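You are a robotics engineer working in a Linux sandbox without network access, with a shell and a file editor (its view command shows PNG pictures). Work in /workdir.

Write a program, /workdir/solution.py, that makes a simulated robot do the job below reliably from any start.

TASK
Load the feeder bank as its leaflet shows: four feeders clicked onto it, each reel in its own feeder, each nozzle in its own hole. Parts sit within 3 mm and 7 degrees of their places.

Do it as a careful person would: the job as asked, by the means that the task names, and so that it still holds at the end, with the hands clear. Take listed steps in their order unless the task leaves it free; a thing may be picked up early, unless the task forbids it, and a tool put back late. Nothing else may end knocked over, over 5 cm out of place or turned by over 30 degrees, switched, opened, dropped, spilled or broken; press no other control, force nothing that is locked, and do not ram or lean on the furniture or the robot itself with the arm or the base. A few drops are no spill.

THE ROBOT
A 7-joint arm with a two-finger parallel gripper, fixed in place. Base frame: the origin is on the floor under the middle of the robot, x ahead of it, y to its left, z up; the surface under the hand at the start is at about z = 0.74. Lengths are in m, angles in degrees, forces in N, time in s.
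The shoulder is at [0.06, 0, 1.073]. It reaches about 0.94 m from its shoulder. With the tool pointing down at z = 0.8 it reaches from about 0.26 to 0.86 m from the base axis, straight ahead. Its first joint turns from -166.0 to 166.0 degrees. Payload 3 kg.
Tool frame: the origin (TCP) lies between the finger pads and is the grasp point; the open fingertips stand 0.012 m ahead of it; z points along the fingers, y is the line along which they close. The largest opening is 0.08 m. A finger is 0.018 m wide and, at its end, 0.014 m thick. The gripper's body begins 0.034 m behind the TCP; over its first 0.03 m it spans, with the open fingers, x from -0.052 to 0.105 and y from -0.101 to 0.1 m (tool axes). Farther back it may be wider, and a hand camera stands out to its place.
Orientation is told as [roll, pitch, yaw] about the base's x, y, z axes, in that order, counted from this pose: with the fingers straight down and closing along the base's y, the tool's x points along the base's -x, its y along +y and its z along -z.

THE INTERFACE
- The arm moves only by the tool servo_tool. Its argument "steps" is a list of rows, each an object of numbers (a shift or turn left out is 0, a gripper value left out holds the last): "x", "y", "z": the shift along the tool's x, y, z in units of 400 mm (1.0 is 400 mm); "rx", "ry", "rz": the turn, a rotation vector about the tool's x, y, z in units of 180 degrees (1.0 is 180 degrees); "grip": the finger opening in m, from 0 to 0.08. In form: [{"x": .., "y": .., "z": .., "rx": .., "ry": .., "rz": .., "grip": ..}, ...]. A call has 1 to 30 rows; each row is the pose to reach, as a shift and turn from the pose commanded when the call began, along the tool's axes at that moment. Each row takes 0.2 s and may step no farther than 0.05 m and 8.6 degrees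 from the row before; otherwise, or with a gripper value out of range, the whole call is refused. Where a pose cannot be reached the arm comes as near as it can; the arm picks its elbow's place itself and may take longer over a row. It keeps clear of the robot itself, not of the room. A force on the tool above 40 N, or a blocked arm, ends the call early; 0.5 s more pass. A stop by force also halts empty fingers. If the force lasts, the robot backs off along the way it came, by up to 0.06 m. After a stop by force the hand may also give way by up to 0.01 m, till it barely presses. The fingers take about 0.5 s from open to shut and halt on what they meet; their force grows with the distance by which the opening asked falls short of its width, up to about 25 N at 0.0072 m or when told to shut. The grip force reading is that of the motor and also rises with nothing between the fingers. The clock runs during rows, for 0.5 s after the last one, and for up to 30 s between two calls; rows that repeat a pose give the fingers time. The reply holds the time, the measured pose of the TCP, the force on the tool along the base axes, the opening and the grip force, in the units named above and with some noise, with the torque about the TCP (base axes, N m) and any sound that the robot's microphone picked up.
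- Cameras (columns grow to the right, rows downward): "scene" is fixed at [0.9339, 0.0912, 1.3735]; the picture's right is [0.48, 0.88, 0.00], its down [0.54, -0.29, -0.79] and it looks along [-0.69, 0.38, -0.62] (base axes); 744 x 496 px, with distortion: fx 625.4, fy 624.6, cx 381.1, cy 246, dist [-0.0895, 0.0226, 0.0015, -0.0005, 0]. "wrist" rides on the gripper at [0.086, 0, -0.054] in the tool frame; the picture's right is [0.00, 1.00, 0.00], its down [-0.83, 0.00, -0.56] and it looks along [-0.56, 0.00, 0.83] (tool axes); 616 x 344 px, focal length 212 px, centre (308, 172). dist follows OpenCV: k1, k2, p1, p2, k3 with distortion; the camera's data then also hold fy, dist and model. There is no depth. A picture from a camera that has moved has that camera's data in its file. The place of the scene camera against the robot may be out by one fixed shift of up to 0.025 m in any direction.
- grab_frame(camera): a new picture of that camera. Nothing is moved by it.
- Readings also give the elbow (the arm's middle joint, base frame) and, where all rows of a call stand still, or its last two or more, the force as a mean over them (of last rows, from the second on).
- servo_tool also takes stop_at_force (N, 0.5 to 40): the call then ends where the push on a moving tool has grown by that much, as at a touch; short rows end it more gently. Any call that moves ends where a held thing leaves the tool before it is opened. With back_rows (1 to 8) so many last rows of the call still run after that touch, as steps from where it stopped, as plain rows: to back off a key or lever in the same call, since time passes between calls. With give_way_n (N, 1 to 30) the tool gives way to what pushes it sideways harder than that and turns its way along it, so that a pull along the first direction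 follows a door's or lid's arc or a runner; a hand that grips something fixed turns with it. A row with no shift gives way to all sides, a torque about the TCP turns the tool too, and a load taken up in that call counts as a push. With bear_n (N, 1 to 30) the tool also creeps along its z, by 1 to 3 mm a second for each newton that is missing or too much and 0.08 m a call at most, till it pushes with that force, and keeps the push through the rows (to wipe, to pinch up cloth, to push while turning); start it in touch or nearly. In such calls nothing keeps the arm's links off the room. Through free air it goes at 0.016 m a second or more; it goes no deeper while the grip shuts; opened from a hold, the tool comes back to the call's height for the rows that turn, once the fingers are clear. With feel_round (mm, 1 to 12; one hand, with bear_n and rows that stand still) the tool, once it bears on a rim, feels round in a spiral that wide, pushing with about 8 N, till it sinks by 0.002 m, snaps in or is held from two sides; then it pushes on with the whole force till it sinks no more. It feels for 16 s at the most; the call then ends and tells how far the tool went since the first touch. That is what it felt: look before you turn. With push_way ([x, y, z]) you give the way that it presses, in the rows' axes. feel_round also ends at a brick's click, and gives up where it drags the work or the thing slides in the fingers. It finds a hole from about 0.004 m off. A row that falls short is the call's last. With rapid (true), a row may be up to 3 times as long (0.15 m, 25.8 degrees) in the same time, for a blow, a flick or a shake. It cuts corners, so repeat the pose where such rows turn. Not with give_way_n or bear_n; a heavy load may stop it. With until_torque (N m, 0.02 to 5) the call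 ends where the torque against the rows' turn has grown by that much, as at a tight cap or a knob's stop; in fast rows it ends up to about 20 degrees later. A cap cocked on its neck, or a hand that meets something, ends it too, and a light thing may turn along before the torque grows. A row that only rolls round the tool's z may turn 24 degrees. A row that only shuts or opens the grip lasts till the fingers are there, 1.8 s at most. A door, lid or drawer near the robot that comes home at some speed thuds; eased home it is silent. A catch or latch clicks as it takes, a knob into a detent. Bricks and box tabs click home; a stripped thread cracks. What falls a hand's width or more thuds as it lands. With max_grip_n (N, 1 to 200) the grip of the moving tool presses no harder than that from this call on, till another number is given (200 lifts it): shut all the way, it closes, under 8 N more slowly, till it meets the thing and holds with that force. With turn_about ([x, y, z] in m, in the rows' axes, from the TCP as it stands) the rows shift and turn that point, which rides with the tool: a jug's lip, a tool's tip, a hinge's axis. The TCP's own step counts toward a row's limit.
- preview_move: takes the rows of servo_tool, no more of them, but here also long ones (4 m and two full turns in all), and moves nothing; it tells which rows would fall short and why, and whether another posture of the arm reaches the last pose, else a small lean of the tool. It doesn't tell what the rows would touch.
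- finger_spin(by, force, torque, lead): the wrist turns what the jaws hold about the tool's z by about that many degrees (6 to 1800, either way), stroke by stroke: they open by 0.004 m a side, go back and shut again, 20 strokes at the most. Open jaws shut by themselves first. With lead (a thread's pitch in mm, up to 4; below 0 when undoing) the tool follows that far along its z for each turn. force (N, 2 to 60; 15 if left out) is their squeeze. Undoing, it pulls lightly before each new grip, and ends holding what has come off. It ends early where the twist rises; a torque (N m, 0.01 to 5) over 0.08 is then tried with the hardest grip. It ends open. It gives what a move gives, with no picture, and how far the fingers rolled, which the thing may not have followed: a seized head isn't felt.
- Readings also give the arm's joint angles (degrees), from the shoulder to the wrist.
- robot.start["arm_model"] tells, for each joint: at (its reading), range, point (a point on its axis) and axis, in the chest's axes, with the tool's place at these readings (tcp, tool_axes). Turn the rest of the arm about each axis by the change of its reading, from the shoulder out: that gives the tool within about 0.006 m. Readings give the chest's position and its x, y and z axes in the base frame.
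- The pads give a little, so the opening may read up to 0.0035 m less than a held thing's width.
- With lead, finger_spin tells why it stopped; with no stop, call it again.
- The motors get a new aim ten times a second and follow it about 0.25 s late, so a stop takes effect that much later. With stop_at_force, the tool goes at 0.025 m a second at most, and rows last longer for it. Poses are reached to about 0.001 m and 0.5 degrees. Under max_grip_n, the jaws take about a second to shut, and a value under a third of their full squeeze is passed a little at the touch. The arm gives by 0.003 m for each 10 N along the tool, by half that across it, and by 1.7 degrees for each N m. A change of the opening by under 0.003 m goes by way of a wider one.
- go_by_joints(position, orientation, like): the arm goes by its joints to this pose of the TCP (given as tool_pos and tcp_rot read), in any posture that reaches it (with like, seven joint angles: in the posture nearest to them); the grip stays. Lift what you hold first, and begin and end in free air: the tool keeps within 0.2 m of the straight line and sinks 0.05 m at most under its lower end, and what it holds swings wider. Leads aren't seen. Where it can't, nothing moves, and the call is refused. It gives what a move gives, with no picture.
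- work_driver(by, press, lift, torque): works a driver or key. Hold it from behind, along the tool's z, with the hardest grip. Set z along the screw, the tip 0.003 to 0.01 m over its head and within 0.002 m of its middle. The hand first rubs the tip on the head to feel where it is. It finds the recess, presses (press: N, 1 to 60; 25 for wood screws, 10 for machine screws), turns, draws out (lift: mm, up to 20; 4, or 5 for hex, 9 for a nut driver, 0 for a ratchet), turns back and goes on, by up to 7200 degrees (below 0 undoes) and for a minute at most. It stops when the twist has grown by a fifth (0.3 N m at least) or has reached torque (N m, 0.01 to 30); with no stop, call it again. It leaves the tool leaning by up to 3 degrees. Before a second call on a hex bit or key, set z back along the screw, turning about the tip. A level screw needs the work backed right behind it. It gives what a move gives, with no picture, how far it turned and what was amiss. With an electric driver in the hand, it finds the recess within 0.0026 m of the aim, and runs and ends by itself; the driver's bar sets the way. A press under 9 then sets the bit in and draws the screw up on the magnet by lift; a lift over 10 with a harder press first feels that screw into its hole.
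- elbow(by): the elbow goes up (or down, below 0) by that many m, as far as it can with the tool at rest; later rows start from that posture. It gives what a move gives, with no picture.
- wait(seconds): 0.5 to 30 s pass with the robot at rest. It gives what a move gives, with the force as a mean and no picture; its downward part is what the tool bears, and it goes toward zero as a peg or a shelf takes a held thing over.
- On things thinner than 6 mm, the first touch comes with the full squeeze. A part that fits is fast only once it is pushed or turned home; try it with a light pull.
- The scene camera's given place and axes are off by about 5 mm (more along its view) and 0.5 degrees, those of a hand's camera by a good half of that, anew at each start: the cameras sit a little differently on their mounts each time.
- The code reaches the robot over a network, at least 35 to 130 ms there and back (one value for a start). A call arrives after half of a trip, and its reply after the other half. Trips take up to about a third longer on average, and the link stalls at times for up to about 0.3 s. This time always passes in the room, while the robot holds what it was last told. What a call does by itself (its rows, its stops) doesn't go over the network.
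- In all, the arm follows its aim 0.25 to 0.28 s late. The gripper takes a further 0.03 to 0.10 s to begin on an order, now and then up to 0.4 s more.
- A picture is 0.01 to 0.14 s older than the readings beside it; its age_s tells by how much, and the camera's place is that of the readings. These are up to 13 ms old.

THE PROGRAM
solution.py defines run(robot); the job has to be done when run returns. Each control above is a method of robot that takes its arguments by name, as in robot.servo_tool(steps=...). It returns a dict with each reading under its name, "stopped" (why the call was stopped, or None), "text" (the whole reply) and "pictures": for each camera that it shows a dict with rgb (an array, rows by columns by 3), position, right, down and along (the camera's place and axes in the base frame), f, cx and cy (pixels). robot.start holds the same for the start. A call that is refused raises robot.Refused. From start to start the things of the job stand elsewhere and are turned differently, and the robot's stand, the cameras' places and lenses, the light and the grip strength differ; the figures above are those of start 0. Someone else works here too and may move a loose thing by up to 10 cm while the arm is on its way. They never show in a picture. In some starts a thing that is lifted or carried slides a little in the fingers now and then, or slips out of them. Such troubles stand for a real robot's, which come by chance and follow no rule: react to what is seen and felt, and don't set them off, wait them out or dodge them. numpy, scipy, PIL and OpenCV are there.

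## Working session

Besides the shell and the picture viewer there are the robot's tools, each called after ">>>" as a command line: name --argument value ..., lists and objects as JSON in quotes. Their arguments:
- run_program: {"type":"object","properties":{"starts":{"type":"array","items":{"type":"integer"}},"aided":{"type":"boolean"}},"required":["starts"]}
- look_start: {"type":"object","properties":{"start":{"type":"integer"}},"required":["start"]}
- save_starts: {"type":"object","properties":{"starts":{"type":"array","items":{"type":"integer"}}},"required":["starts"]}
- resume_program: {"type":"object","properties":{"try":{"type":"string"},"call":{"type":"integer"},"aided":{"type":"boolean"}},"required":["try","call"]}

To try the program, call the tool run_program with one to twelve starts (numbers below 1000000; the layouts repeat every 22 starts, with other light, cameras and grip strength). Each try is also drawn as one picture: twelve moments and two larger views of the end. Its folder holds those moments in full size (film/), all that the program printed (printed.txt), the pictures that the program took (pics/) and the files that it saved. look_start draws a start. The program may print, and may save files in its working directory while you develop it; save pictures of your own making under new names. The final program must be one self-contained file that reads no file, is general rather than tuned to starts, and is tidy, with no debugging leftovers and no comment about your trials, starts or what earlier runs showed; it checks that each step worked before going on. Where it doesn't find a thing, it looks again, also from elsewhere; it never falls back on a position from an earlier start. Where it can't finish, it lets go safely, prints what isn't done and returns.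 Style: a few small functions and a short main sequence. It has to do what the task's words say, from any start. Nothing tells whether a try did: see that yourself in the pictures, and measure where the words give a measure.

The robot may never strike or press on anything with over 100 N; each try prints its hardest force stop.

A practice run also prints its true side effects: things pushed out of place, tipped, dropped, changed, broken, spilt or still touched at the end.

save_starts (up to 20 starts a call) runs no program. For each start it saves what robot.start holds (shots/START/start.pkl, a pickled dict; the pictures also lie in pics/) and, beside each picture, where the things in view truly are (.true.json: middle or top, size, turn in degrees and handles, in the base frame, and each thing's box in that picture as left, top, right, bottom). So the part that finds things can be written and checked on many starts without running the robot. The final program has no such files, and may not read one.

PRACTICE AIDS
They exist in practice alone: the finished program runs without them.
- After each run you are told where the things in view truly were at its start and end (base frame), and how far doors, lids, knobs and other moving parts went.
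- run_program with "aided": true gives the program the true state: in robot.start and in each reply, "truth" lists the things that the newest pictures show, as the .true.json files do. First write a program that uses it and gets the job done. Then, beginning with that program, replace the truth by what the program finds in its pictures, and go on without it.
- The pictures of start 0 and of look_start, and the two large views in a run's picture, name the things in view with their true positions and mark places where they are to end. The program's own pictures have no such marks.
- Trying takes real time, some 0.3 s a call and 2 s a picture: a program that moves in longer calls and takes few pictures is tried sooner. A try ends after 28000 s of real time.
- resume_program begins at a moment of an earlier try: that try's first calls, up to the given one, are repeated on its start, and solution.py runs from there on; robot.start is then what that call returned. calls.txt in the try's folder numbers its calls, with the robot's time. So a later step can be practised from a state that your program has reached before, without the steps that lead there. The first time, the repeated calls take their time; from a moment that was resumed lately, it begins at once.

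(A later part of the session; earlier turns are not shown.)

>>> run_program --starts '[74,76,79,81,83,77]' --aided true

```text
start 74: the program crashed; ended at 25 s after 22 calls; force stops 0; side effects: none; picture: runs/046_start74/film.png
truly, at the start (base frame, m): feeder bank middle [0.599, 0.017, 0.751], turned -36.0 degrees; mini reel middle [0.803, -0.094, 0.793], turned -16.0 degrees; mini reel middle [0.738, -0.075, 0.793], turned -16.0 degrees; mini reel middle [0.836, -0.103, 0.793], turned -16.0 degrees; mini reel middle [0.77, -0.085, 0.793], turned -16.0 degrees; placer nozzle middle [0.823, -0.238, 0.756], turned -63.0 degrees; placer nozzle middle [0.574, -0.146, 0.756], turned -38.0 degrees; tape feeder middle [0.464, 0.208, 0.772], turned -45.0 degrees; tape feeder middle [0.488, 0.184, 0.772], turned -45.0 degrees; tape feeder middle [0.399, 0.212, 0.749], turned -40.0 degrees; tape feeder middle [0.536, 0.136, 0.772], turned -45.0 degrees; feeder stand middle [0.5, 0.172, 0.746], turned -45.0 degrees; feeder bank leaflet middle [0.788, 0.201, 0.873], turned -45.0 degrees; reel stand middle [0.779, -0.119, 0.751], turned -16.0 degrees
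truly, at the end (base frame, m): feeder bank middle [0.599, 0.017, 0.751], turned -36.0 degrees; mini reel middle [0.803, -0.094, 0.793], turned -16.0 degrees; mini reel middle [0.738, -0.075, 0.793], turned -16.0 degrees; mini reel middle [0.836, -0.103, 0.793], turned -16.0 degrees; mini reel middle [0.77, -0.085, 0.793], turned -16.0 degrees; placer nozzle middle [0.823, -0.238, 0.756], turned -63.0 degrees; placer nozzle middle [0.574, -0.146, 0.756], turned -38.0 degrees; tape feeder middle [0.464, 0.208, 0.772], turned -45.0 degrees; tape feeder middle [0.488, 0.184, 0.772], turned -45.0 degrees; tape feeder middle [0.399, 0.212, 0.749], turned -40.0 degrees; tape feeder middle [0.536, 0.136, 0.772], turned -45.0 degrees; reel stand middle [0.779, -0.119, 0.751], turned -16.0 degrees
Traceback (most recent call last):
  File "solution.py", line 1305, in run
    try: (experiment if "experiment" in globals() else _run)(spy)
         ~~~~~~~~~~~~~~~~~~~~~~~~~~~~~~~~~~~~~~~~~~~~~~~~~~~^^^^^
  File "solution.py", line 1189, in run
    scene.survey()
    ~~~~~~~~~~~~^^
  File "solution.py", line 1250, in g
    try: r = f(*a, **k)
             ~^^^^^^^^^
  File "solution.py", line 765, in survey
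    self.calibrate()
    ~~~~~~~~~~~~~~^^
  File "solution.py", line 1250, in g
    try: r = f(*a, **k)
             ~^^^^^^^^^
  File "solution.py", line 697, in calibrate
    self.find("leaflet", [])
    ~~~~~~~~~^^^^^^^^^^^^^^^
  File "solution.py", line 734, in find
    guesses = [self.map.guesses(shape, shift(z=height) @ rest, 2 if name == "leaflet" else 6, self.cores())
               ~~~~~~~~~~~~~~~~^^^^^^^^^^^^^^^^^^^^^^^^^^^^^^^^^^^^^^^^^^^^^^^^^^^^^^^^^^^^^^^^^^^^^^^^^^^^
  File "solution.py", line 538, in guesses
    (names, pairs), found = map(np.concatenate, zip(*seen)), []
    ^^^^^^^^^^^^^^
ValueError: all the input arrays must have same number of dimensions, but the array at index 0 has 3 dimension(s) and the array at index 2 has 1 dimension(s)

start 76: the program crashed; ended at 22 s after 19 calls; force stops 0; side effects: none; picture: runs/046_start76/film.png
truly, at the start (base frame, m): feeder bank middle [0.353, 0.507, 0.751], turned -4.0 degrees; mini reel middle [0.56, 0.484, 0.793], turned -2.0 degrees; mini reel middle [0.492, 0.486, 0.793], turned -2.0 degrees; mini reel middle [0.594, 0.483, 0.793], turned -2.0 degrees; mini reel middle [0.526, 0.485, 0.793], turned -2.0 degrees; placer nozzle middle [0.485, 0.35, 0.756], turned 136.0 degrees; placer nozzle middle [0.464, 0.537, 0.756], turned 22.0 degrees; tape feeder middle [0.125, 0.535, 0.772], turned -2.0 degrees; tape feeder middle [0.159, 0.534, 0.772], turned -2.0 degrees; tape feeder middle [0.193, 0.533, 0.772], turned -2.0 degrees; tape feeder middle [0.227, 0.532, 0.772], turned -2.0 degrees; reel stand middle [0.542, 0.454, 0.751], turned -2.0 degrees
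truly, at the end (base frame, m): feeder bank middle [0.353, 0.507, 0.751], turned -4.0 degrees; mini reel middle [0.56, 0.484, 0.793], turned -2.0 degrees; mini reel middle [0.492, 0.486, 0.793], turned -2.0 degrees; mini reel middle [0.594, 0.483, 0.793], turned -2.0 degrees; mini reel middle [0.526, 0.485, 0.793], turned -2.0 degrees; placer nozzle middle [0.485, 0.35, 0.756], turned 136.0 degrees; placer nozzle middle [0.464, 0.537, 0.756], turned 22.0 degrees; tape feeder middle [0.125, 0.535, 0.772], turned -2.0 degrees; tape feeder middle [0.159, 0.534, 0.772], turned -2.0 degrees; tape feeder middle [0.193, 0.533, 0.772], turned -2.0 degrees; tape feeder middle [0.227, 0.532, 0.772], turned -2.0 degrees; reel stand middle [0.542, 0.454, 0.751], turned -2.0 degrees; thumb nut middle [0.934, 0.505, 0.83], turned 0.0 degrees
Traceback (most recent call last):
  File "solution.py", line 1305, in run
    try: (experiment if "experiment" in globals() else _run)(spy)
         ~~~~~~~~~~~~~~~~~~~~~~~~~~~~~~~~~~~~~~~~~~~~~~~~~~~^^^^^
  File "solution.py", line 1189, in run
    scene.survey()
    ~~~~~~~~~~~~^^
  File "solution.py", line 1250, in g
    try: r = f(*a, **k)
             ~^^^^^^^^^
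  File "solution.py", line 765, in survey
    self.calibrate()
    ~~~~~~~~~~~~~~^^
  File "solution.py", line 1250, in g
    try: r = f(*a, **k)
             ~^^^^^^^^^
  File "solution.py", line 697, in calibrate
    self.find("leaflet", [])
    ~~~~~~~~~^^^^^^^^^^^^^^^
  File "solution.py", line 734, in find
    guesses = [self.map.guesses(shape, shift(z=height) @ rest, 2 if name == "leaflet" else 6, self.cores())
               ~~~~~~~~~~~~~~~~^^^^^^^^^^^^^^^^^^^^^^^^^^^^^^^^^^^^^^^^^^^^^^^^^^^^^^^^^^^^^^^^^^^^^^^^^^^^
  File "solution.py", line 538, in guesses
    (names, pairs), found = map(np.concatenate, zip(*seen)), []
    ^^^^^^^^^^^^^^
ValueError: all the input arrays must have same number of dimensions, but the array at index 0 has 3 dimension(s) and the array at index 2 has 1 dimension(s)

start 79: the program crashed; ended at 26 s after 22 calls; force stops 0; side effects: none; picture: runs/046_start79/film.png
truly, at the start (base frame, m): feeder bank middle [0.369, 0.44, 0.751], turned -168.0 degrees; mini reel middle [0.587, 0.51, 0.793], turned 6.0 degrees; mini reel middle [0.519, 0.503, 0.793], turned 6.0 degrees; mini reel middle [0.621, 0.514, 0.793], turned 6.0 degrees; mini reel middle [0.553, 0.507, 0.793], turned 6.0 degrees; placer nozzle middle [0.696, 0.594, 0.756], turned -8.0 degrees; placer nozzle middle [0.382, 0.665, 0.756], turned -81.0 degrees; tape feeder middle [0.135, 0.5, 0.772], turned 1.0 degrees; tape feeder middle [0.169, 0.501, 0.772], turned 1.0 degrees; tape feeder middle [0.203, 0.501, 0.772], turned 1.0 degrees; tape feeder middle [0.237, 0.502, 0.772], turned 1.0 degrees; reel stand middle [0.573, 0.478, 0.751], turned 6.0 degrees; feeder stand middle [0.186, 0.501, 0.746], turned 1.0 degrees
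truly, at the end (base frame, m): feeder bank middle [0.369, 0.44, 0.751], turned -168.0 degrees; mini reel middle [0.587, 0.51, 0.793], turned 6.0 degrees; mini reel middle [0.519, 0.503, 0.793], turned 6.0 degrees; mini reel middle [0.621, 0.514, 0.793], turned 6.0 degrees; mini reel middle [0.553, 0.507, 0.793], turned 6.0 degrees; placer nozzle middle [0.696, 0.594, 0.756], turned -8.0 degrees; placer nozzle middle [0.382, 0.665, 0.756], turned -81.0 degrees; tape feeder middle [0.135, 0.5, 0.772], turned 1.0 degrees; tape feeder middle [0.169, 0.501, 0.772], turned 1.0 degrees; tape feeder middle [0.203, 0.501, 0.772], turned 1.0 degrees; tape feeder middle [0.237, 0.502, 0.772], turned 1.0 degrees; reel stand middle [0.573, 0.478, 0.751], turned 6.0 degrees; thumb nut middle [0.934, 0.555, 0.83], turned 0.0 degrees
Traceback (most recent call last):
  File "solution.py", line 1305, in run
    try: (experiment if "experiment" in globals() else _run)(spy)
         ~~~~~~~~~~~~~~~~~~~~~~~~~~~~~~~~~~~~~~~~~~~~~~~~~~~^^^^^
  File "solution.py", line 1189, in run
    scene.survey()
    ~~~~~~~~~~~~^^
  File "solution.py", line 1250, in g
    try: r = f(*a, **k)
             ~^^^^^^^^^
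  File "solution.py", line 765, in survey
    self.calibrate()
    ~~~~~~~~~~~~~~^^
  File "solution.py", line 1250, in g
    try: r = f(*a, **k)
             ~^^^^^^^^^
  File "solution.py", line 697, in calibrate
    self.find("leaflet", [])
    ~~~~~~~~~^^^^^^^^^^^^^^^
  File "solution.py", line 734, in find
    guesses = [self.map.guesses(shape, shift(z=height) @ rest, 2 if name == "leaflet" else 6, self.cores())
               ~~~~~~~~~~~~~~~~^^^^^^^^^^^^^^^^^^^^^^^^^^^^^^^^^^^^^^^^^^^^^^^^^^^^^^^^^^^^^^^^^^^^^^^^^^^^
  File "solution.py", line 538, in guesses
    (names, pairs), found = map(np.concatenate, zip(*seen)), []
    ^^^^^^^^^^^^^^
ValueError: all the input arrays must have same number of dimensions, but the array at index 0 has 3 dimension(s) and the array at index 2 has 1 dimension(s)

start 81: the program crashed; ended at 37 s after 26 calls; force stops 0; side effects: none; picture: runs/046_start81/film.png
truly, at the start (base frame, m): feeder bank middle [0.153, 0.629, 0.751], turned -55.0 degrees; mini reel middle [0.327, 0.518, 0.793], turned -45.0 degrees; mini reel middle [0.279, 0.566, 0.793], turned -45.0 degrees; mini reel middle [0.352, 0.494, 0.793], turned -45.0 degrees; mini reel middle [0.303, 0.542, 0.793], turned -45.0 degrees; placer nozzle middle [0.392, 0.45, 0.756], turned 17.0 degrees; placer nozzle middle [0.419, 0.505, 0.756], turned 105.0 degrees; tape feeder middle [0.005, 0.824, 0.772], turned -51.0 degrees; tape feeder middle [0.026, 0.797, 0.772], turned -51.0 degrees; tape feeder middle [0.048, 0.771, 0.772], turned -51.0 degrees; tape feeder middle [0.069, 0.744, 0.772], turned -51.0 degrees; thumb nut middle [0.558, 0.227, 0.83], turned -45.0 degrees; finger guard middle [0.583, 0.202, 0.818], turned -45.0 degrees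; thumb nut middle [0.609, 0.176, 0.83], turned -45.0 degrees; drive fan middle [0.583, 0.202, 0.805], turned -45.0 degrees; drive heat sink middle [0.583, 0.202, 0.786], turned -45.0 degrees
truly, at the end (base frame, m): feeder bank middle [0.153, 0.629, 0.751], turned -55.0 degrees; mini reel middle [0.327, 0.518, 0.793], turned -45.0 degrees; mini reel middle [0.279, 0.566, 0.793], turned -45.0 degrees; mini reel middle [0.352, 0.494, 0.793], turned -45.0 degrees; mini reel middle [0.303, 0.542, 0.793], turned -45.0 degrees; placer nozzle middle [0.392, 0.45, 0.756], turned 17.0 degrees; placer nozzle middle [0.419, 0.505, 0.756], turned 105.0 degrees; tape feeder middle [0.005, 0.824, 0.772], turned -51.0 degrees; tape feeder middle [0.026, 0.797, 0.772], turned -51.0 degrees; tape feeder middle [0.048, 0.771, 0.772], turned -51.0 degrees; tape feeder middle [0.069, 0.744, 0.772], turned -51.0 degrees; feeder bank leaflet middle [0.309, 0.807, 0.873], turned -45.0 degrees; reel stand middle [0.293, 0.508, 0.751], turned -45.0 degrees
Traceback (most recent call last):
  File "solution.py", line 1305, in run
    try: (experiment if "experiment" in globals() else _run)(spy)
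         ~~~~~~~~~~~~~~~~~~~~~~~~~~~~~~~~~~~~~~~~~~~~~~~~~~~^^^^^
  File "solution.py", line 1189, in run
    scene.survey()
    ~~~~~~~~~~~~^^
  File "solution.py", line 1250, in g
    try: r = f(*a, **k)
             ~^^^^^^^^^
  File "solution.py", line 765, in survey
    self.calibrate()
    ~~~~~~~~~~~~~~^^
  File "solution.py", line 1250, in g
    try: r = f(*a, **k)
             ~^^^^^^^^^
  File "solution.py", line 697, in calibrate
    self.find("leaflet", [])
    ~~~~~~~~~^^^^^^^^^^^^^^^
  File "solution.py", line 734, in find
    guesses = [self.map.guesses(shape, shift(z=height) @ rest, 2 if name == "leaflet" else 6, self.cores())
               ~~~~~~~~~~~~~~~~^^^^^^^^^^^^^^^^^^^^^^^^^^^^^^^^^^^^^^^^^^^^^^^^^^^^^^^^^^^^^^^^^^^^^^^^^^^^
  File "solution.py", line 538, in guesses
    (names, pairs), found = map(np.concatenate, zip(*seen)), []
    ^^^^^^^^^^^^^^
ValueError: all the input arrays must have same number of dimensions, but the array at index 0 has 3 dimension(s) and the array at index 2 has 1 dimension(s)

start 83: the program crashed; ended at 26 s after 23 calls; force stops 0; side effects: none; picture: runs/046_start83/film.png
truly, at the start (base frame, m): feeder bank middle [0.361, 0.531, 0.751], turned -9.0 degrees; mini reel middle [0.589, 0.596, 0.793], turned -2.0 degrees; mini reel middle [0.521, 0.598, 0.793], turned -2.0 degrees; mini reel middle [0.623, 0.595, 0.793], turned -2.0 degrees; mini reel middle [0.555, 0.597, 0.793], turned -2.0 degrees; placer nozzle middle [0.335, 0.678, 0.756], turned 153.0 degrees; placer nozzle middle [0.686, 0.552, 0.756], turned 154.0 degrees; tape feeder middle [0.112, 0.601, 0.772], turned -1.0 degrees; tape feeder middle [0.146, 0.6, 0.772], turned -1.0 degrees; tape feeder middle [0.18,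 0.599, 0.772], turned -1.0 degrees; tape feeder middle [0.214, 0.598, 0.772], turned -1.0 degrees; reel stand middle [0.571, 0.565, 0.751], turned -2.0 degrees; feeder stand middle [0.163, 0.599, 0.746], turned -1.0 degrees; feeder bank leaflet middle [0.365, 0.799, 0.873], turned 0.0 degrees
truly, at the end (base frame, m): feeder bank middle [0.361, 0.531, 0.751], turned -9.0 degrees; mini reel middle [0.589, 0.596, 0.793], turned -2.0 degrees; mini reel middle [0.521, 0.598, 0.793], turned -2.0 degrees; mini reel middle [0.623, 0.595, 0.793], turned -2.0 degrees; mini reel middle [0.555, 0.597, 0.793], turned -2.0 degrees; placer nozzle middle [0.335, 0.678, 0.756], turned 153.0 degrees; placer nozzle middle [0.686, 0.552, 0.756], turned 154.0 degrees; tape feeder middle [0.112, 0.601, 0.772], turned -1.0 degrees; tape feeder middle [0.146, 0.6, 0.772], turned -1.0 degrees; tape feeder middle [0.18, 0.599, 0.772], turned -1.0 degrees; tape feeder middle [0.214, 0.598, 0.772], turned -1.0 degrees; reel stand middle [0.571, 0.565, 0.751], turned -2.0 degrees
Traceback (most recent call last):
  File "solution.py", line 1305, in run
    try: (experiment if "experiment" in globals() else _run)(spy)
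         ~~~~~~~~~~~~~~~~~~~~~~~~~~~~~~~~~~~~~~~~~~~~~~~~~~~^^^^^
  File "solution.py", line 1189, in run
    scene.survey()
    ~~~~~~~~~~~~^^
  File "solution.py", line 1250, in g
    try: r = f(*a, **k)
             ~^^^^^^^^^
  File "solution.py", line 765, in survey
    self.calibrate()
    ~~~~~~~~~~~~~~^^
  File "solution.py", line 1250, in g
    try: r = f(*a, **k)
             ~^^^^^^^^^
  File "solution.py", line 697, in calibrate
    self.find("leaflet", [])
    ~~~~~~~~~^^^^^^^^^^^^^^^
  File "solution.py", line 734, in find
    guesses = [self.map.guesses(shape, shift(z=height) @ rest, 2 if name == "leaflet" else 6, self.cores())
               ~~~~~~~~~~~~~~~~^^^^^^^^^^^^^^^^^^^^^^^^^^^^^^^^^^^^^^^^^^^^^^^^^^^^^^^^^^^^^^^^^^^^^^^^^^^^
  File "solution.py", line 538, in guesses
    (names, pairs), found = map(np.concatenate, zip(*seen)), []
    ^^^^^^^^^^^^^^
ValueError: all the input arrays must have same number of dimensions, but the array at index 0 has 3 dimension(s) and the array at index 2 has 1 dimension(s)

start 77: the program crashed; ended at 26 s after 22 calls; force stops 0; side effects: none; picture: runs/046_start77/film.png
truly, at the start (base frame, m): feeder bank middle [0.465, 0.457, 0.751], turned 0.0 degrees; mini reel middle [0.695, 0.459, 0.793], turned 10.0 degrees; mini reel middle [0.628, 0.447, 0.793], turned 10.0 degrees; mini reel middle [0.729, 0.465, 0.793], turned 10.0 degrees; mini reel middle [0.662, 0.453, 0.793], turned 10.0 degrees; placer nozzle middle [0.595, 0.466, 0.756], turned 89.0 degrees; placer nozzle middle [0.369, 0.338, 0.756], turned 170.0 degrees; tape feeder middle [0.231, 0.475, 0.772], turned 0.0 degrees; tape feeder middle [0.352, 0.297, 0.749], turned 1.0 degrees; tape feeder middle [0.299, 0.475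, 0.772], turned 0.0 degrees; tape feeder middle [0.333, 0.475, 0.772], turned 0.0 degrees; feeder stand middle [0.282, 0.475, 0.746], turned 0.0 degrees; feeder bank leaflet middle [0.461, 0.687, 0.873], turned -2.0 degrees; reel stand middle [0.684, 0.426, 0.751], turned 10.0 degrees
truly, at the end (base frame, m): feeder bank middle [0.465, 0.457, 0.751], turned 0.0 degrees; mini reel middle [0.695, 0.459, 0.793], turned 10.0 degrees; mini reel middle [0.628, 0.447, 0.793], turned 10.0 degrees; mini reel middle [0.729, 0.465, 0.793], turned 10.0 degrees; mini reel middle [0.662, 0.453, 0.793], turned 10.0 degrees; placer nozzle middle [0.595, 0.466, 0.756], turned 89.0 degrees; placer nozzle middle [0.369, 0.338, 0.756], turned 170.0 degrees; tape feeder middle [0.231, 0.475, 0.772], turned 0.0 degrees; tape feeder middle [0.352, 0.297, 0.749], turned 1.0 degrees; tape feeder middle [0.299, 0.475, 0.772], turned 0.0 degrees; tape feeder middle [0.333, 0.475, 0.772], turned 0.0 degrees; reel stand middle [0.684, 0.426, 0.751], turned 10.0 degrees
Traceback (most recent call last):
  File "solution.py", line 1305, in run
    try: (experiment if "experiment" in globals() else _run)(spy)
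         ~~~~~~~~~~~~~~~~~~~~~~~~~~~~~~~~~~~~~~~~~~~~~~~~~~~^^^^^
  File "solution.py", line 1189, in run
    scene.survey()
    ~~~~~~~~~~~~^^
  File "solution.py", line 1250, in g
    try: r = f(*a, **k)
             ~^^^^^^^^^
  File "solution.py", line 765, in survey
    self.calibrate()
    ~~~~~~~~~~~~~~^^
  File "solution.py", line 1250, in g
    try: r = f(*a, **k)
             ~^^^^^^^^^
  File "solution.py", line 697, in calibrate
    self.find("leaflet", [])
    ~~~~~~~~~^^^^^^^^^^^^^^^
  File "solution.py", line 734, in find
    guesses = [self.map.guesses(shape, shift(z=height) @ rest, 2 if name == "leaflet" else 6, self.cores())
               ~~~~~~~~~~~~~~~~^^^^^^^^^^^^^^^^^^^^^^^^^^^^^^^^^^^^^^^^^^^^^^^^^^^^^^^^^^^^^^^^^^^^^^^^^^^^
  File "solution.py", line 538, in guesses
    (names, pairs), found = map(np.concatenate, zip(*seen)), []
    ^^^^^^^^^^^^^^
ValueError: all the input arrays must have same number of dimensions, but the array at index 0 has 3 dimension(s) and the array at index 2 has 1 dimension(s)
```

```bash
cd /workdir && cp sol_036.py solution.py && ls && wc -l dev/*.py && cat build.sh
```

```text
__pycache__
bexp.sh
body.py
bres.sh
build.sh
cal4.npy
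col.py
col2.py
dat.py
dat31.py
dev
dev_014
dev_019
dev_031
devlib.py
dims.py
lay.py
lg.sh
meas.py
meas2.py
meas3.py
mkstate.py
mont.py
pics
pv.py
rect.py
runs
shots
show.py
slides.py
sol_036.py
solution.py
start0
sub.py
t1.py
t10.py
t11.py
t12.py
t13.py
t14.py
t15.py
t16.py
t17.py
t18.py
t19.py
t2.py
t20.py
t21.py
t22.py
t23.py
t24.py
t25.py
t26.py
t27.py
t28.py
t29.py
t3.py
t30.py
t31.py
t32.py
t33.py
t34.py
t35.py
t36.py
t37.py
t38.py
t39.py
t4.py
t40.py
t41.py
t42.py
t5.py
t6.py
t7.py
t8.py
t9.py
t9o.py
top.py
v
vv.py
   110 dev/arm.py
    33 dev/boxes.py
    60 dev/collect.py
     1 dev/d1.py
     1 dev/d2.py
     1 dev/d3.py
     9 dev/e9.py
    32 dev/exp1.py
    23 dev/exp10.py
    32 dev/exp11.py
    26 dev/exp12.py
    38 dev/exp13.py
    24 dev/exp2.py
    14 dev/exp3.py
    55 dev/exp4.py
    25 dev/exp5.py
    35 dev/exp6.py
    18 dev/exp7.py
    22 dev/exp8.py
    23 dev/explib.py
    52 dev/geo.py
   251 dev/job.py
    60 dev/kin.py
   156 dev/plan.py
   174 dev/scene.py
   269 dev/see.py
    99 dev/shapes.py
     3 dev/state.py
   102 dev/trace.py
  1748 total
cd /workdir/dev; cat geo.py boxes.py kin.py arm.py shapes.py see.py scene.py plan.py job.py $1 > ../solution.py; python3 -m py_compile ../solution.py
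```

```bash
cd /workdir && cat dev/see.py
```

```text
MAT = np.array([0.665, 0.935, 0.79])
HUES = {"red": (20, 12, 0.15), "orange": (57, 8, 0.2), "yellow": (78, 7, 0.25), "green": (168, 12, 0.38),
        "blue": (255, 20, 0.1)}
CHROMA = np.array([1 + 0.5j, -1 + 0.5j, -1j])


def mat_colour(rgb):
    """The colour of the green mat in this light; None if little of it shows."""
    green = np.abs(np.log(rgb + 8.0) @ CHROMA + 0.33) < 0.2
    return np.median(rgb[green], 0) if green.mean() > 0.03 else None


def channels(rgb, mat):
    """Brightness and how much each pixel looks like each colour, with the mat as the reference."""
    log = np.log(cv2.GaussianBlur(rgb.astype("f4"), (0, 0), 0.5) * (MAT / mat) + 0.065)
    light, chroma = log.mean(-1) / 0.35, log @ CHROMA
    found = {"light": light, "edge": light, "dark": -light, "grey": np.clip(1.15 - np.abs(chroma) / 0.27, 0, 1),
             "mat": np.clip(2 - np.abs(chroma + 0.33) / 0.06, 0, 1),
             "white": np.clip(1.6 - np.abs(chroma - 0.02 - 0.1j) / 0.06, 0, 1) * np.clip(light + 2.5, 0, 1)}
    for name, (hue, width, least) in HUES.items():
        off = np.abs(np.angle(chroma * np.exp(-1j * np.radians(hue)), deg=True))
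        found[name] = np.clip((np.abs(chroma) - least) / 0.3, 0, 1) * np.clip(2 - off / width, 0, 1)
    return {name: image.astype("f4") for name, image in found.items()}


class View:
    """A picture from the hand's camera, blank where the hand is in the way."""

    def __init__(self, picture, hand, opening, mount, mat):
        self.hand, self.pose, self.focal = hand, hand @ mount, picture["f"]
        self.centre = np.array([picture["cx"], picture["cy"]]) - 0.5
        self.images = channels(picture["rgb"], mat)
        blank = np.zeros(picture["rgb"].shape[:2], "u1")
        for part in fingers(opening):
            corners = self.project(apply(hand @ part, block(*[(-1000, 1000)] * 3)))
            cv2.fillConvexPoly(blank, cv2.convexHull(corners.astype("i4")), 1)
        blank[-24:] = 1
        for image in self.images.values():
            image[cv2.dilate(blank, np.ones((9, 9))) > 0] = np.nan

    def lens(self, local):
        return (self.focal * local[..., :2] / np.maximum(local[..., 2:], 0.005) + self.centre).astype("f4")

    def project(self, points):
        return self.lens(apply(inv(self.pose), points))

    def sample(self, channel, points):
        return cv2.remap(self.images[channel], self.project(points), None, cv2.INTER_LINEAR, borderValue=np.nan)

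    def flatten(self, channel, cells, size):
        """The channel on a plane, given as the matrix that takes (column, row, 1) to a point in the room."""
        lens = np.c_[np.eye(3, 2) * self.focal, [*self.centre, 1]]
        return cv2.warpPerspective(self.images[channel], lens @ inv(self.pose)[:3] @ cells, (size, size),
                                   flags=cv2.INTER_LINEAR | cv2.WARP_INVERSE_MAP, borderValue=np.nan)


def hidden(points, eye, boxes):
    """Which points lie behind one of the boxes."""
    boxes = np.array(boxes)
    back = inv(boxes)
    reach = np.maximum(1 - 1.2 * MM / np.linalg.norm(boxes[:, :3, :3], axis=1), 0.1)[:, None]
    start = points @ back[:, :3, :3].swapaxes(1, 2) + back[:, None, :3, 3]
    way = (eye - points) @ back[:, :3, :3].swapaxes(1, 2) + 1e-12
    ends = np.sort([(-reach - start) / way, (reach - start) / way], axis=0)
    return (np.maximum(ends[0].max(-1), 0) < np.minimum(ends[1].min(-1), 1)).any(0)


def outline(corners, eye, spacing):
    """Points along a convex part's outline as seen from the eye, and the way inward at each."""
    rays = corners - eye
    frame = np.linalg.svd(rays.mean(0)[None])[2]
    flat = rays @ frame[1:].T / np.abs(rays @ frame[:1].T)
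    ring = corners[cv2.convexHull(flat.astype("f4"), returnPoints=False)[:, 0]]
    sides = np.roll(ring, -1, 0) - ring
    lengths = np.linalg.norm(sides, axis=1)
    count = int(np.clip(lengths.sum() / spacing, 8, 60))
    along = np.interp((np.arange(count) + 0.5) / count * lengths.sum(), np.r_[0, lengths.cumsum()], range(len(ring) + 1))
    side = along.astype(int)
    points = ring[side] + sides[side] * (along % 1)[:, None]
    inward = np.cross(sides[side], points - eye)
    inward *= np.sign(((corners.mean(0) - points) * inward).sum(1, keepdims=True) + 1e-18)
    return points, inward / np.linalg.norm(inward, axis=1, keepdims=True)


def edges(thing, view, others, reach):
    """Rows of: a point of the outline, the way inward, how far that way the picture has the edge, its strength."""
    eye, rows, steps = view.pose[:3, 3], [], np.linspace(-1, 1, 21)
    for channel, corners in marks(thing.shape, thing.pose):
        points, inward = outline(corners, eye, 3 * MM)
        pixel = np.linalg.norm(points - eye, axis=1) / view.focal
        span = np.maximum(reach, 2.5 * pixel)
        line = points[:, None] + inward[:, None] * (span[:, None] * steps)[..., None]
        tap = (inward * np.maximum(pixel, reach / 5)[:, None])[:, None]
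        rise = view.sample(channel, line + tap) - view.sample(channel, line - tap)
        weight = np.nan_to_num(np.maximum(rise, 0) + 1e-6) * (1 - 0.6 * steps ** 2)
        near = np.abs(steps - steps[weight.argmax(1), None]) < 0.35
        peak = np.nan_to_num(np.maximum(rise, 0) + 1e-6) ** 2 * near
        offset = span * (peak @ steps) / (peak.sum(1) + 1e-20)
        strength = np.clip(np.where(near, rise, -1).max(1) / 0.7, 0, 1)
        rows.append(np.c_[points, inward, offset, strength, pixel][np.isfinite(rise[:, 7:14]).all(1)])
    rows = np.concatenate(rows)
    rows[:, 7] = np.nan_to_num(rows[:, 7])
    return rows[~hidden(rows[:, :3], eye, thing.boxes() + others)]


def taps(parts, boxes, eye, spacing, wide):
    """Along the outlines that the eye sees: the channel, and a point inside, one outside and one deeper inside."""
    names, triples = [], []
    for channel, corners in parts:
        points, inward = outline(corners, eye, spacing * (1 + (channel == "edge")))
        room = ((corners.mean(0) - points) * inward).sum(1, keepdims=True)
        seen = ~hidden(points, eye, boxes) & (points[:, 2] < 0.12)
        triples += list(np.stack([points + np.minimum(room, k * wide) * inward for k in (1, -1, 3)], 1)[seen])
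        names += [channel] * seen.sum()
    return np.array(names), np.array(triples)


def nudge(step):
    return shift(*step[:3]) @ turn(*np.degrees(step[3:]))


FLAT = (20, 20, 0.3, 0.1, 0.1, 15)
FREE = (20, 20, 5, 5, 5, 15)


def fit(thing, views, others, spread=FLAT, reach=8, mount_spread=(0,) * 6, frame=np.eye(4)):
    """Moves the thing onto its edges in the views, and returns the share of its outline that they confirm.

    The spreads (mm, degrees) tell how far the thing, along the frame's axes, and the camera's mount may be off.
    """
    scale = np.r_[spread, mount_spread] * np.tile(np.repeat([MM, np.radians(1)], 3), 2)
    middle = shift(*thing.middle() - frame[:3, 3]) @ frame
    start, mount, state = thing.pose, inv(views[0].hand) @ views[0].pose, np.zeros(12)
    for span in np.geomspace(reach, 1.5, 5) * MM:
        rows = [edges(thing, view, others, span) for view in views]
        slopes = []
        for view, seen in zip(views, rows):
            points, inward, axes = seen[:, :3], seen[:, 3:6], view.pose[:3, :3]
            slopes.append(np.c_[inward @ frame[:3, :3], np.cross(points - thing.middle(), inward) @ frame[:3, :3],
                                -inward @ axes, -np.cross(points - view.pose[:3, 3], inward) @ axes])
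        offset, strength, pixel = np.concatenate(rows)[:, 6:].T
        slopes, step = np.concatenate(slopes) * scale, np.zeros(12)
        for noise in np.geomspace(np.maximum(span, pixel), np.maximum(span / 4, pixel / 2), 5):
            weight = strength ** 2 / (1 + ((offset - slopes @ step) / noise) ** 2) ** 2 / (2 * noise) ** 2
            step = np.linalg.solve(slopes.T * weight @ slopes + np.eye(12), slopes.T @ (weight * offset) - state)
        state += step
        thing.pose = middle @ nudge((state * scale)[:6]) @ inv(middle) @ start
        for view in views:
            view.pose = view.hand @ mount @ nudge((state * scale)[6:])
    close = np.abs(offset - slopes @ step) < np.maximum(pixel, MM)
    thing.support, thing.in_view = (strength * close).sum() / (len(offset) + 15), len(offset)
    return thing.support


class Map:
    """The views laid over one another on level planes round a point of the table."""

    CELL = 3 * MM
    MARGIN = 84

    def __init__(self, views, centre, radius):
        self.views, self.planes, self.size = views, {}, int(2 * radius / self.CELL)
        self.corner = np.array([centre[0] - radius, centre[1] - radius, TABLE])
        self.reachable = np.hypot(*np.indices((self.size,) * 2) * self.CELL + self.corner[:2, None, None]) < 1.0

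    def plane(self, channel, level):
        if (channel, level) not in self.planes:
            origin = self.corner + np.array([-self.MARGIN, -self.MARGIN, level]) * self.CELL
            cells = np.c_[[0, self.CELL, 0, 0], [self.CELL, 0, 0, 0], [*origin, 1]]
            layers = np.array([view.flatten(channel, cells, self.size + 2 * self.MARGIN) for view in self.views])
            self.planes[channel, level] = np.nansum(layers, 0) / np.maximum(np.isfinite(layers).sum(0, "f4"), 1)
        return self.planes[channel, level]

    def window(self, channel, i, j, level):
        i, j = i + self.MARGIN, j + self.MARGIN
        return self.plane(channel, level)[i:i + self.size, j:j + self.size]

    def guesses(self, shape, rest, count, others):
        """The likeliest poses, clear of the other boxes, of a shape that rests in a given way."""
        eyes = np.array([(0, 0, 4), (2, 1, 3), (-1, 2, 3), (-2, -1, 3), (1, -2, 3)]) * 0.1
        seen = [taps(marks(shape, rest), [rest @ part for part in shape.boxes], eye, 20 * MM, 3.5 * MM) for eye in eyes]
        (names, pairs), found = map(np.concatenate, zip(*seen)), []
        chosen = np.linspace(0, len(names) - 1, 100).astype(int)
        for yaw in np.linspace(0, 360, int(np.abs(pairs[..., :2]).max() / MM) // 4 * 4, endpoint=False):
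            cells = np.round(apply(turn(z=yaw), pairs) / self.CELL).astype(int).tolist()
            score = sum(np.minimum(self.window(names[k], *cells[k][0]) - self.window(names[k], *cells[k][1]), 0.7)
                        for k in chosen)
            peaks = np.argwhere((score == cv2.dilate(score, np.ones((7, 7)))) & self.reachable)
            for i, j in peaks[np.argsort(-score[tuple(peaks.T)])[:3 * count]]:
                found.append((score[i, j], shift(*self.corner + [i * self.CELL, j * self.CELL, 0]) @ turn(z=yaw) @ rest))
        kept = []
        for _, pose in sorted(found, key=lambda entry: -entry[0]):
            if len(kept) < count and not any(alike(pose, other, 0.015, 25) for other in kept):
                if gaps([pose @ shape.boxes[0]], others + [TABLE_TOP])[0] > -8:
                    kept.append(pose)
        return kept

    def blobs(self, channel, size, others):
        """The points, clear of the boxes, where the views agree best on a spot of a given size."""
        volume = np.stack([self.window(channel, 0, 0, level) for level in range(40)], -1)
        blur = np.array([1, 1, 0]) * size / self.CELL
        volume = ndimage.gaussian_filter(volume, blur / 2) - ndimage.gaussian_filter(volume, blur * 1.2)
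        peaks = np.argwhere((volume == ndimage.maximum_filter(volume, 3)) & self.reachable[..., None])
        points = self.corner + peaks[np.argsort(-volume[tuple(peaks.T)])[:300]] * self.CELL
        return points[gaps([shift(*point) @ box(*[(-1, 1)] * 3) for point in points], others) > 3]


class Hunt:
    """A search for a part that may have fallen into any pose, by trying very many of them."""

    EYES = Rotation.random(200, 0).apply([0, 0, 0.35])

    def __init__(self, name, views, cores):
        self.shape, self.cues, self.views, self.cores = SHAPES[name], CUES[name], views, cores
        seen = [taps(self.cues.faces, self.shape.boxes, eye, 7 * MM, self.cues.blobs[0][1] / 4 + 2 * MM) for eye in self.EYES]
        chosen = [np.linspace(0, len(names) - 1, 48).astype(int) for names, _ in seen]
        self.names, self.points = (np.array([entry[k][rows] for entry, rows in zip(seen, chosen)]) for k in (0, 1))
        self.channels = np.unique(self.names)

    def contrast(self, poses, view):
        """How well the faces stand out in a view. The "edge" ones may be lighter or darker, but have to be plain."""
        local = inv(view.pose) @ poses
        side = (inv(local)[:, :3, 3] @ self.EYES.T).argmax(1)
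        points = self.points[side].reshape(len(poses), -1, 3) @ local[:, :3, :3].swapaxes(1, 2) + local[:, None, :3, 3]
        pixels, height = view.lens(points), len(view.images["light"])
        layer = np.searchsorted(self.channels, self.names)[side].repeat(3, 1)
        pixels[..., 1] = np.clip(pixels[..., 1], -1, height - 1) + height * layer
        stack = np.vstack([view.images[channel] for channel in self.channels])
        values = cv2.remap(stack, pixels, None, cv2.INTER_LINEAR, borderValue=np.nan)
        step, ripple = (np.clip(values[:, ::3] - values[:, k::3], -0.7, 0.7) for k in (1, 2))
        return np.nansum(np.where((self.names == "edge")[side], np.abs(step) - np.abs(ripple), step), 1) / 48

    def rate(self, states, place):
        """The poses and scores for rows of: where a place on the part is, and the part's yaw, pitch and roll."""
        poses = np.tile(np.eye(4), (len(states), 1, 1))
        poses[:, :3, :3], poses[:, :3, 3] = Rotation.from_euler("ZXY", states[:, 3:], True).as_matrix(), states[:, :3]
        poses = poses @ shift(*-np.array(place) * MM)
        free = gaps(poses @ self.shape.boxes[0], self.cores, 0) > -6
        scores = np.full(len(poses), -1.0)
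        if free.any():
            scores[free] = np.mean([self.contrast(poses[free], view) for view in self.views], 0)
        return poses, scores

    def around(self, point, size, place):
        """The best pose with a place on the part near a point."""
        random, span = np.random.default_rng(0), np.ptp(self.cues.angles, axis=1)
        states = np.c_[random.normal(point, size / 4, (12000, 3)), random.uniform(*np.transpose(self.cues.angles), (12000, 3))]
        poses, scores = self.rate(states, place)
        for keep, tries, scale in ((100, 40, 8), (40, 60, 6), (15, 100, 4), (6, 150, 2)):
            steps = random.normal(size=(keep, tries, 6)) * scale * random.random((keep, tries, 1))
            steps *= np.r_[[size / 20] * 3, np.array([1, 1, 2]) * (span > 0)]
            steps[:, 0] = 0
            states = (states[np.argsort(-scores)[:keep], None] + steps).reshape(-1, 6)
            poses, scores = self.rate(states, place)
            best = scores.reshape(keep, tries).argmax(1) + tries * np.arange(keep)
            states, poses, scores = states[best], poses[best], scores[best]
        return poses[scores.argmax()]

    def guesses(self, area, others):
        """The best pose round each of the likeliest spots on a map that are clear of the other boxes."""
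        return [self.around(point, size, place) for channel, size, place, count in self.cues.blobs
                for point in area.blobs(channel, size, others + [TABLE_TOP])[:count]]


def alike(pose, other, distance, angle):
    move = inv(pose) @ other
    return np.linalg.norm(move[:3, 3]) < distance and np.trace(move) - 2 > 2 * np.cos(np.radians(angle))
```

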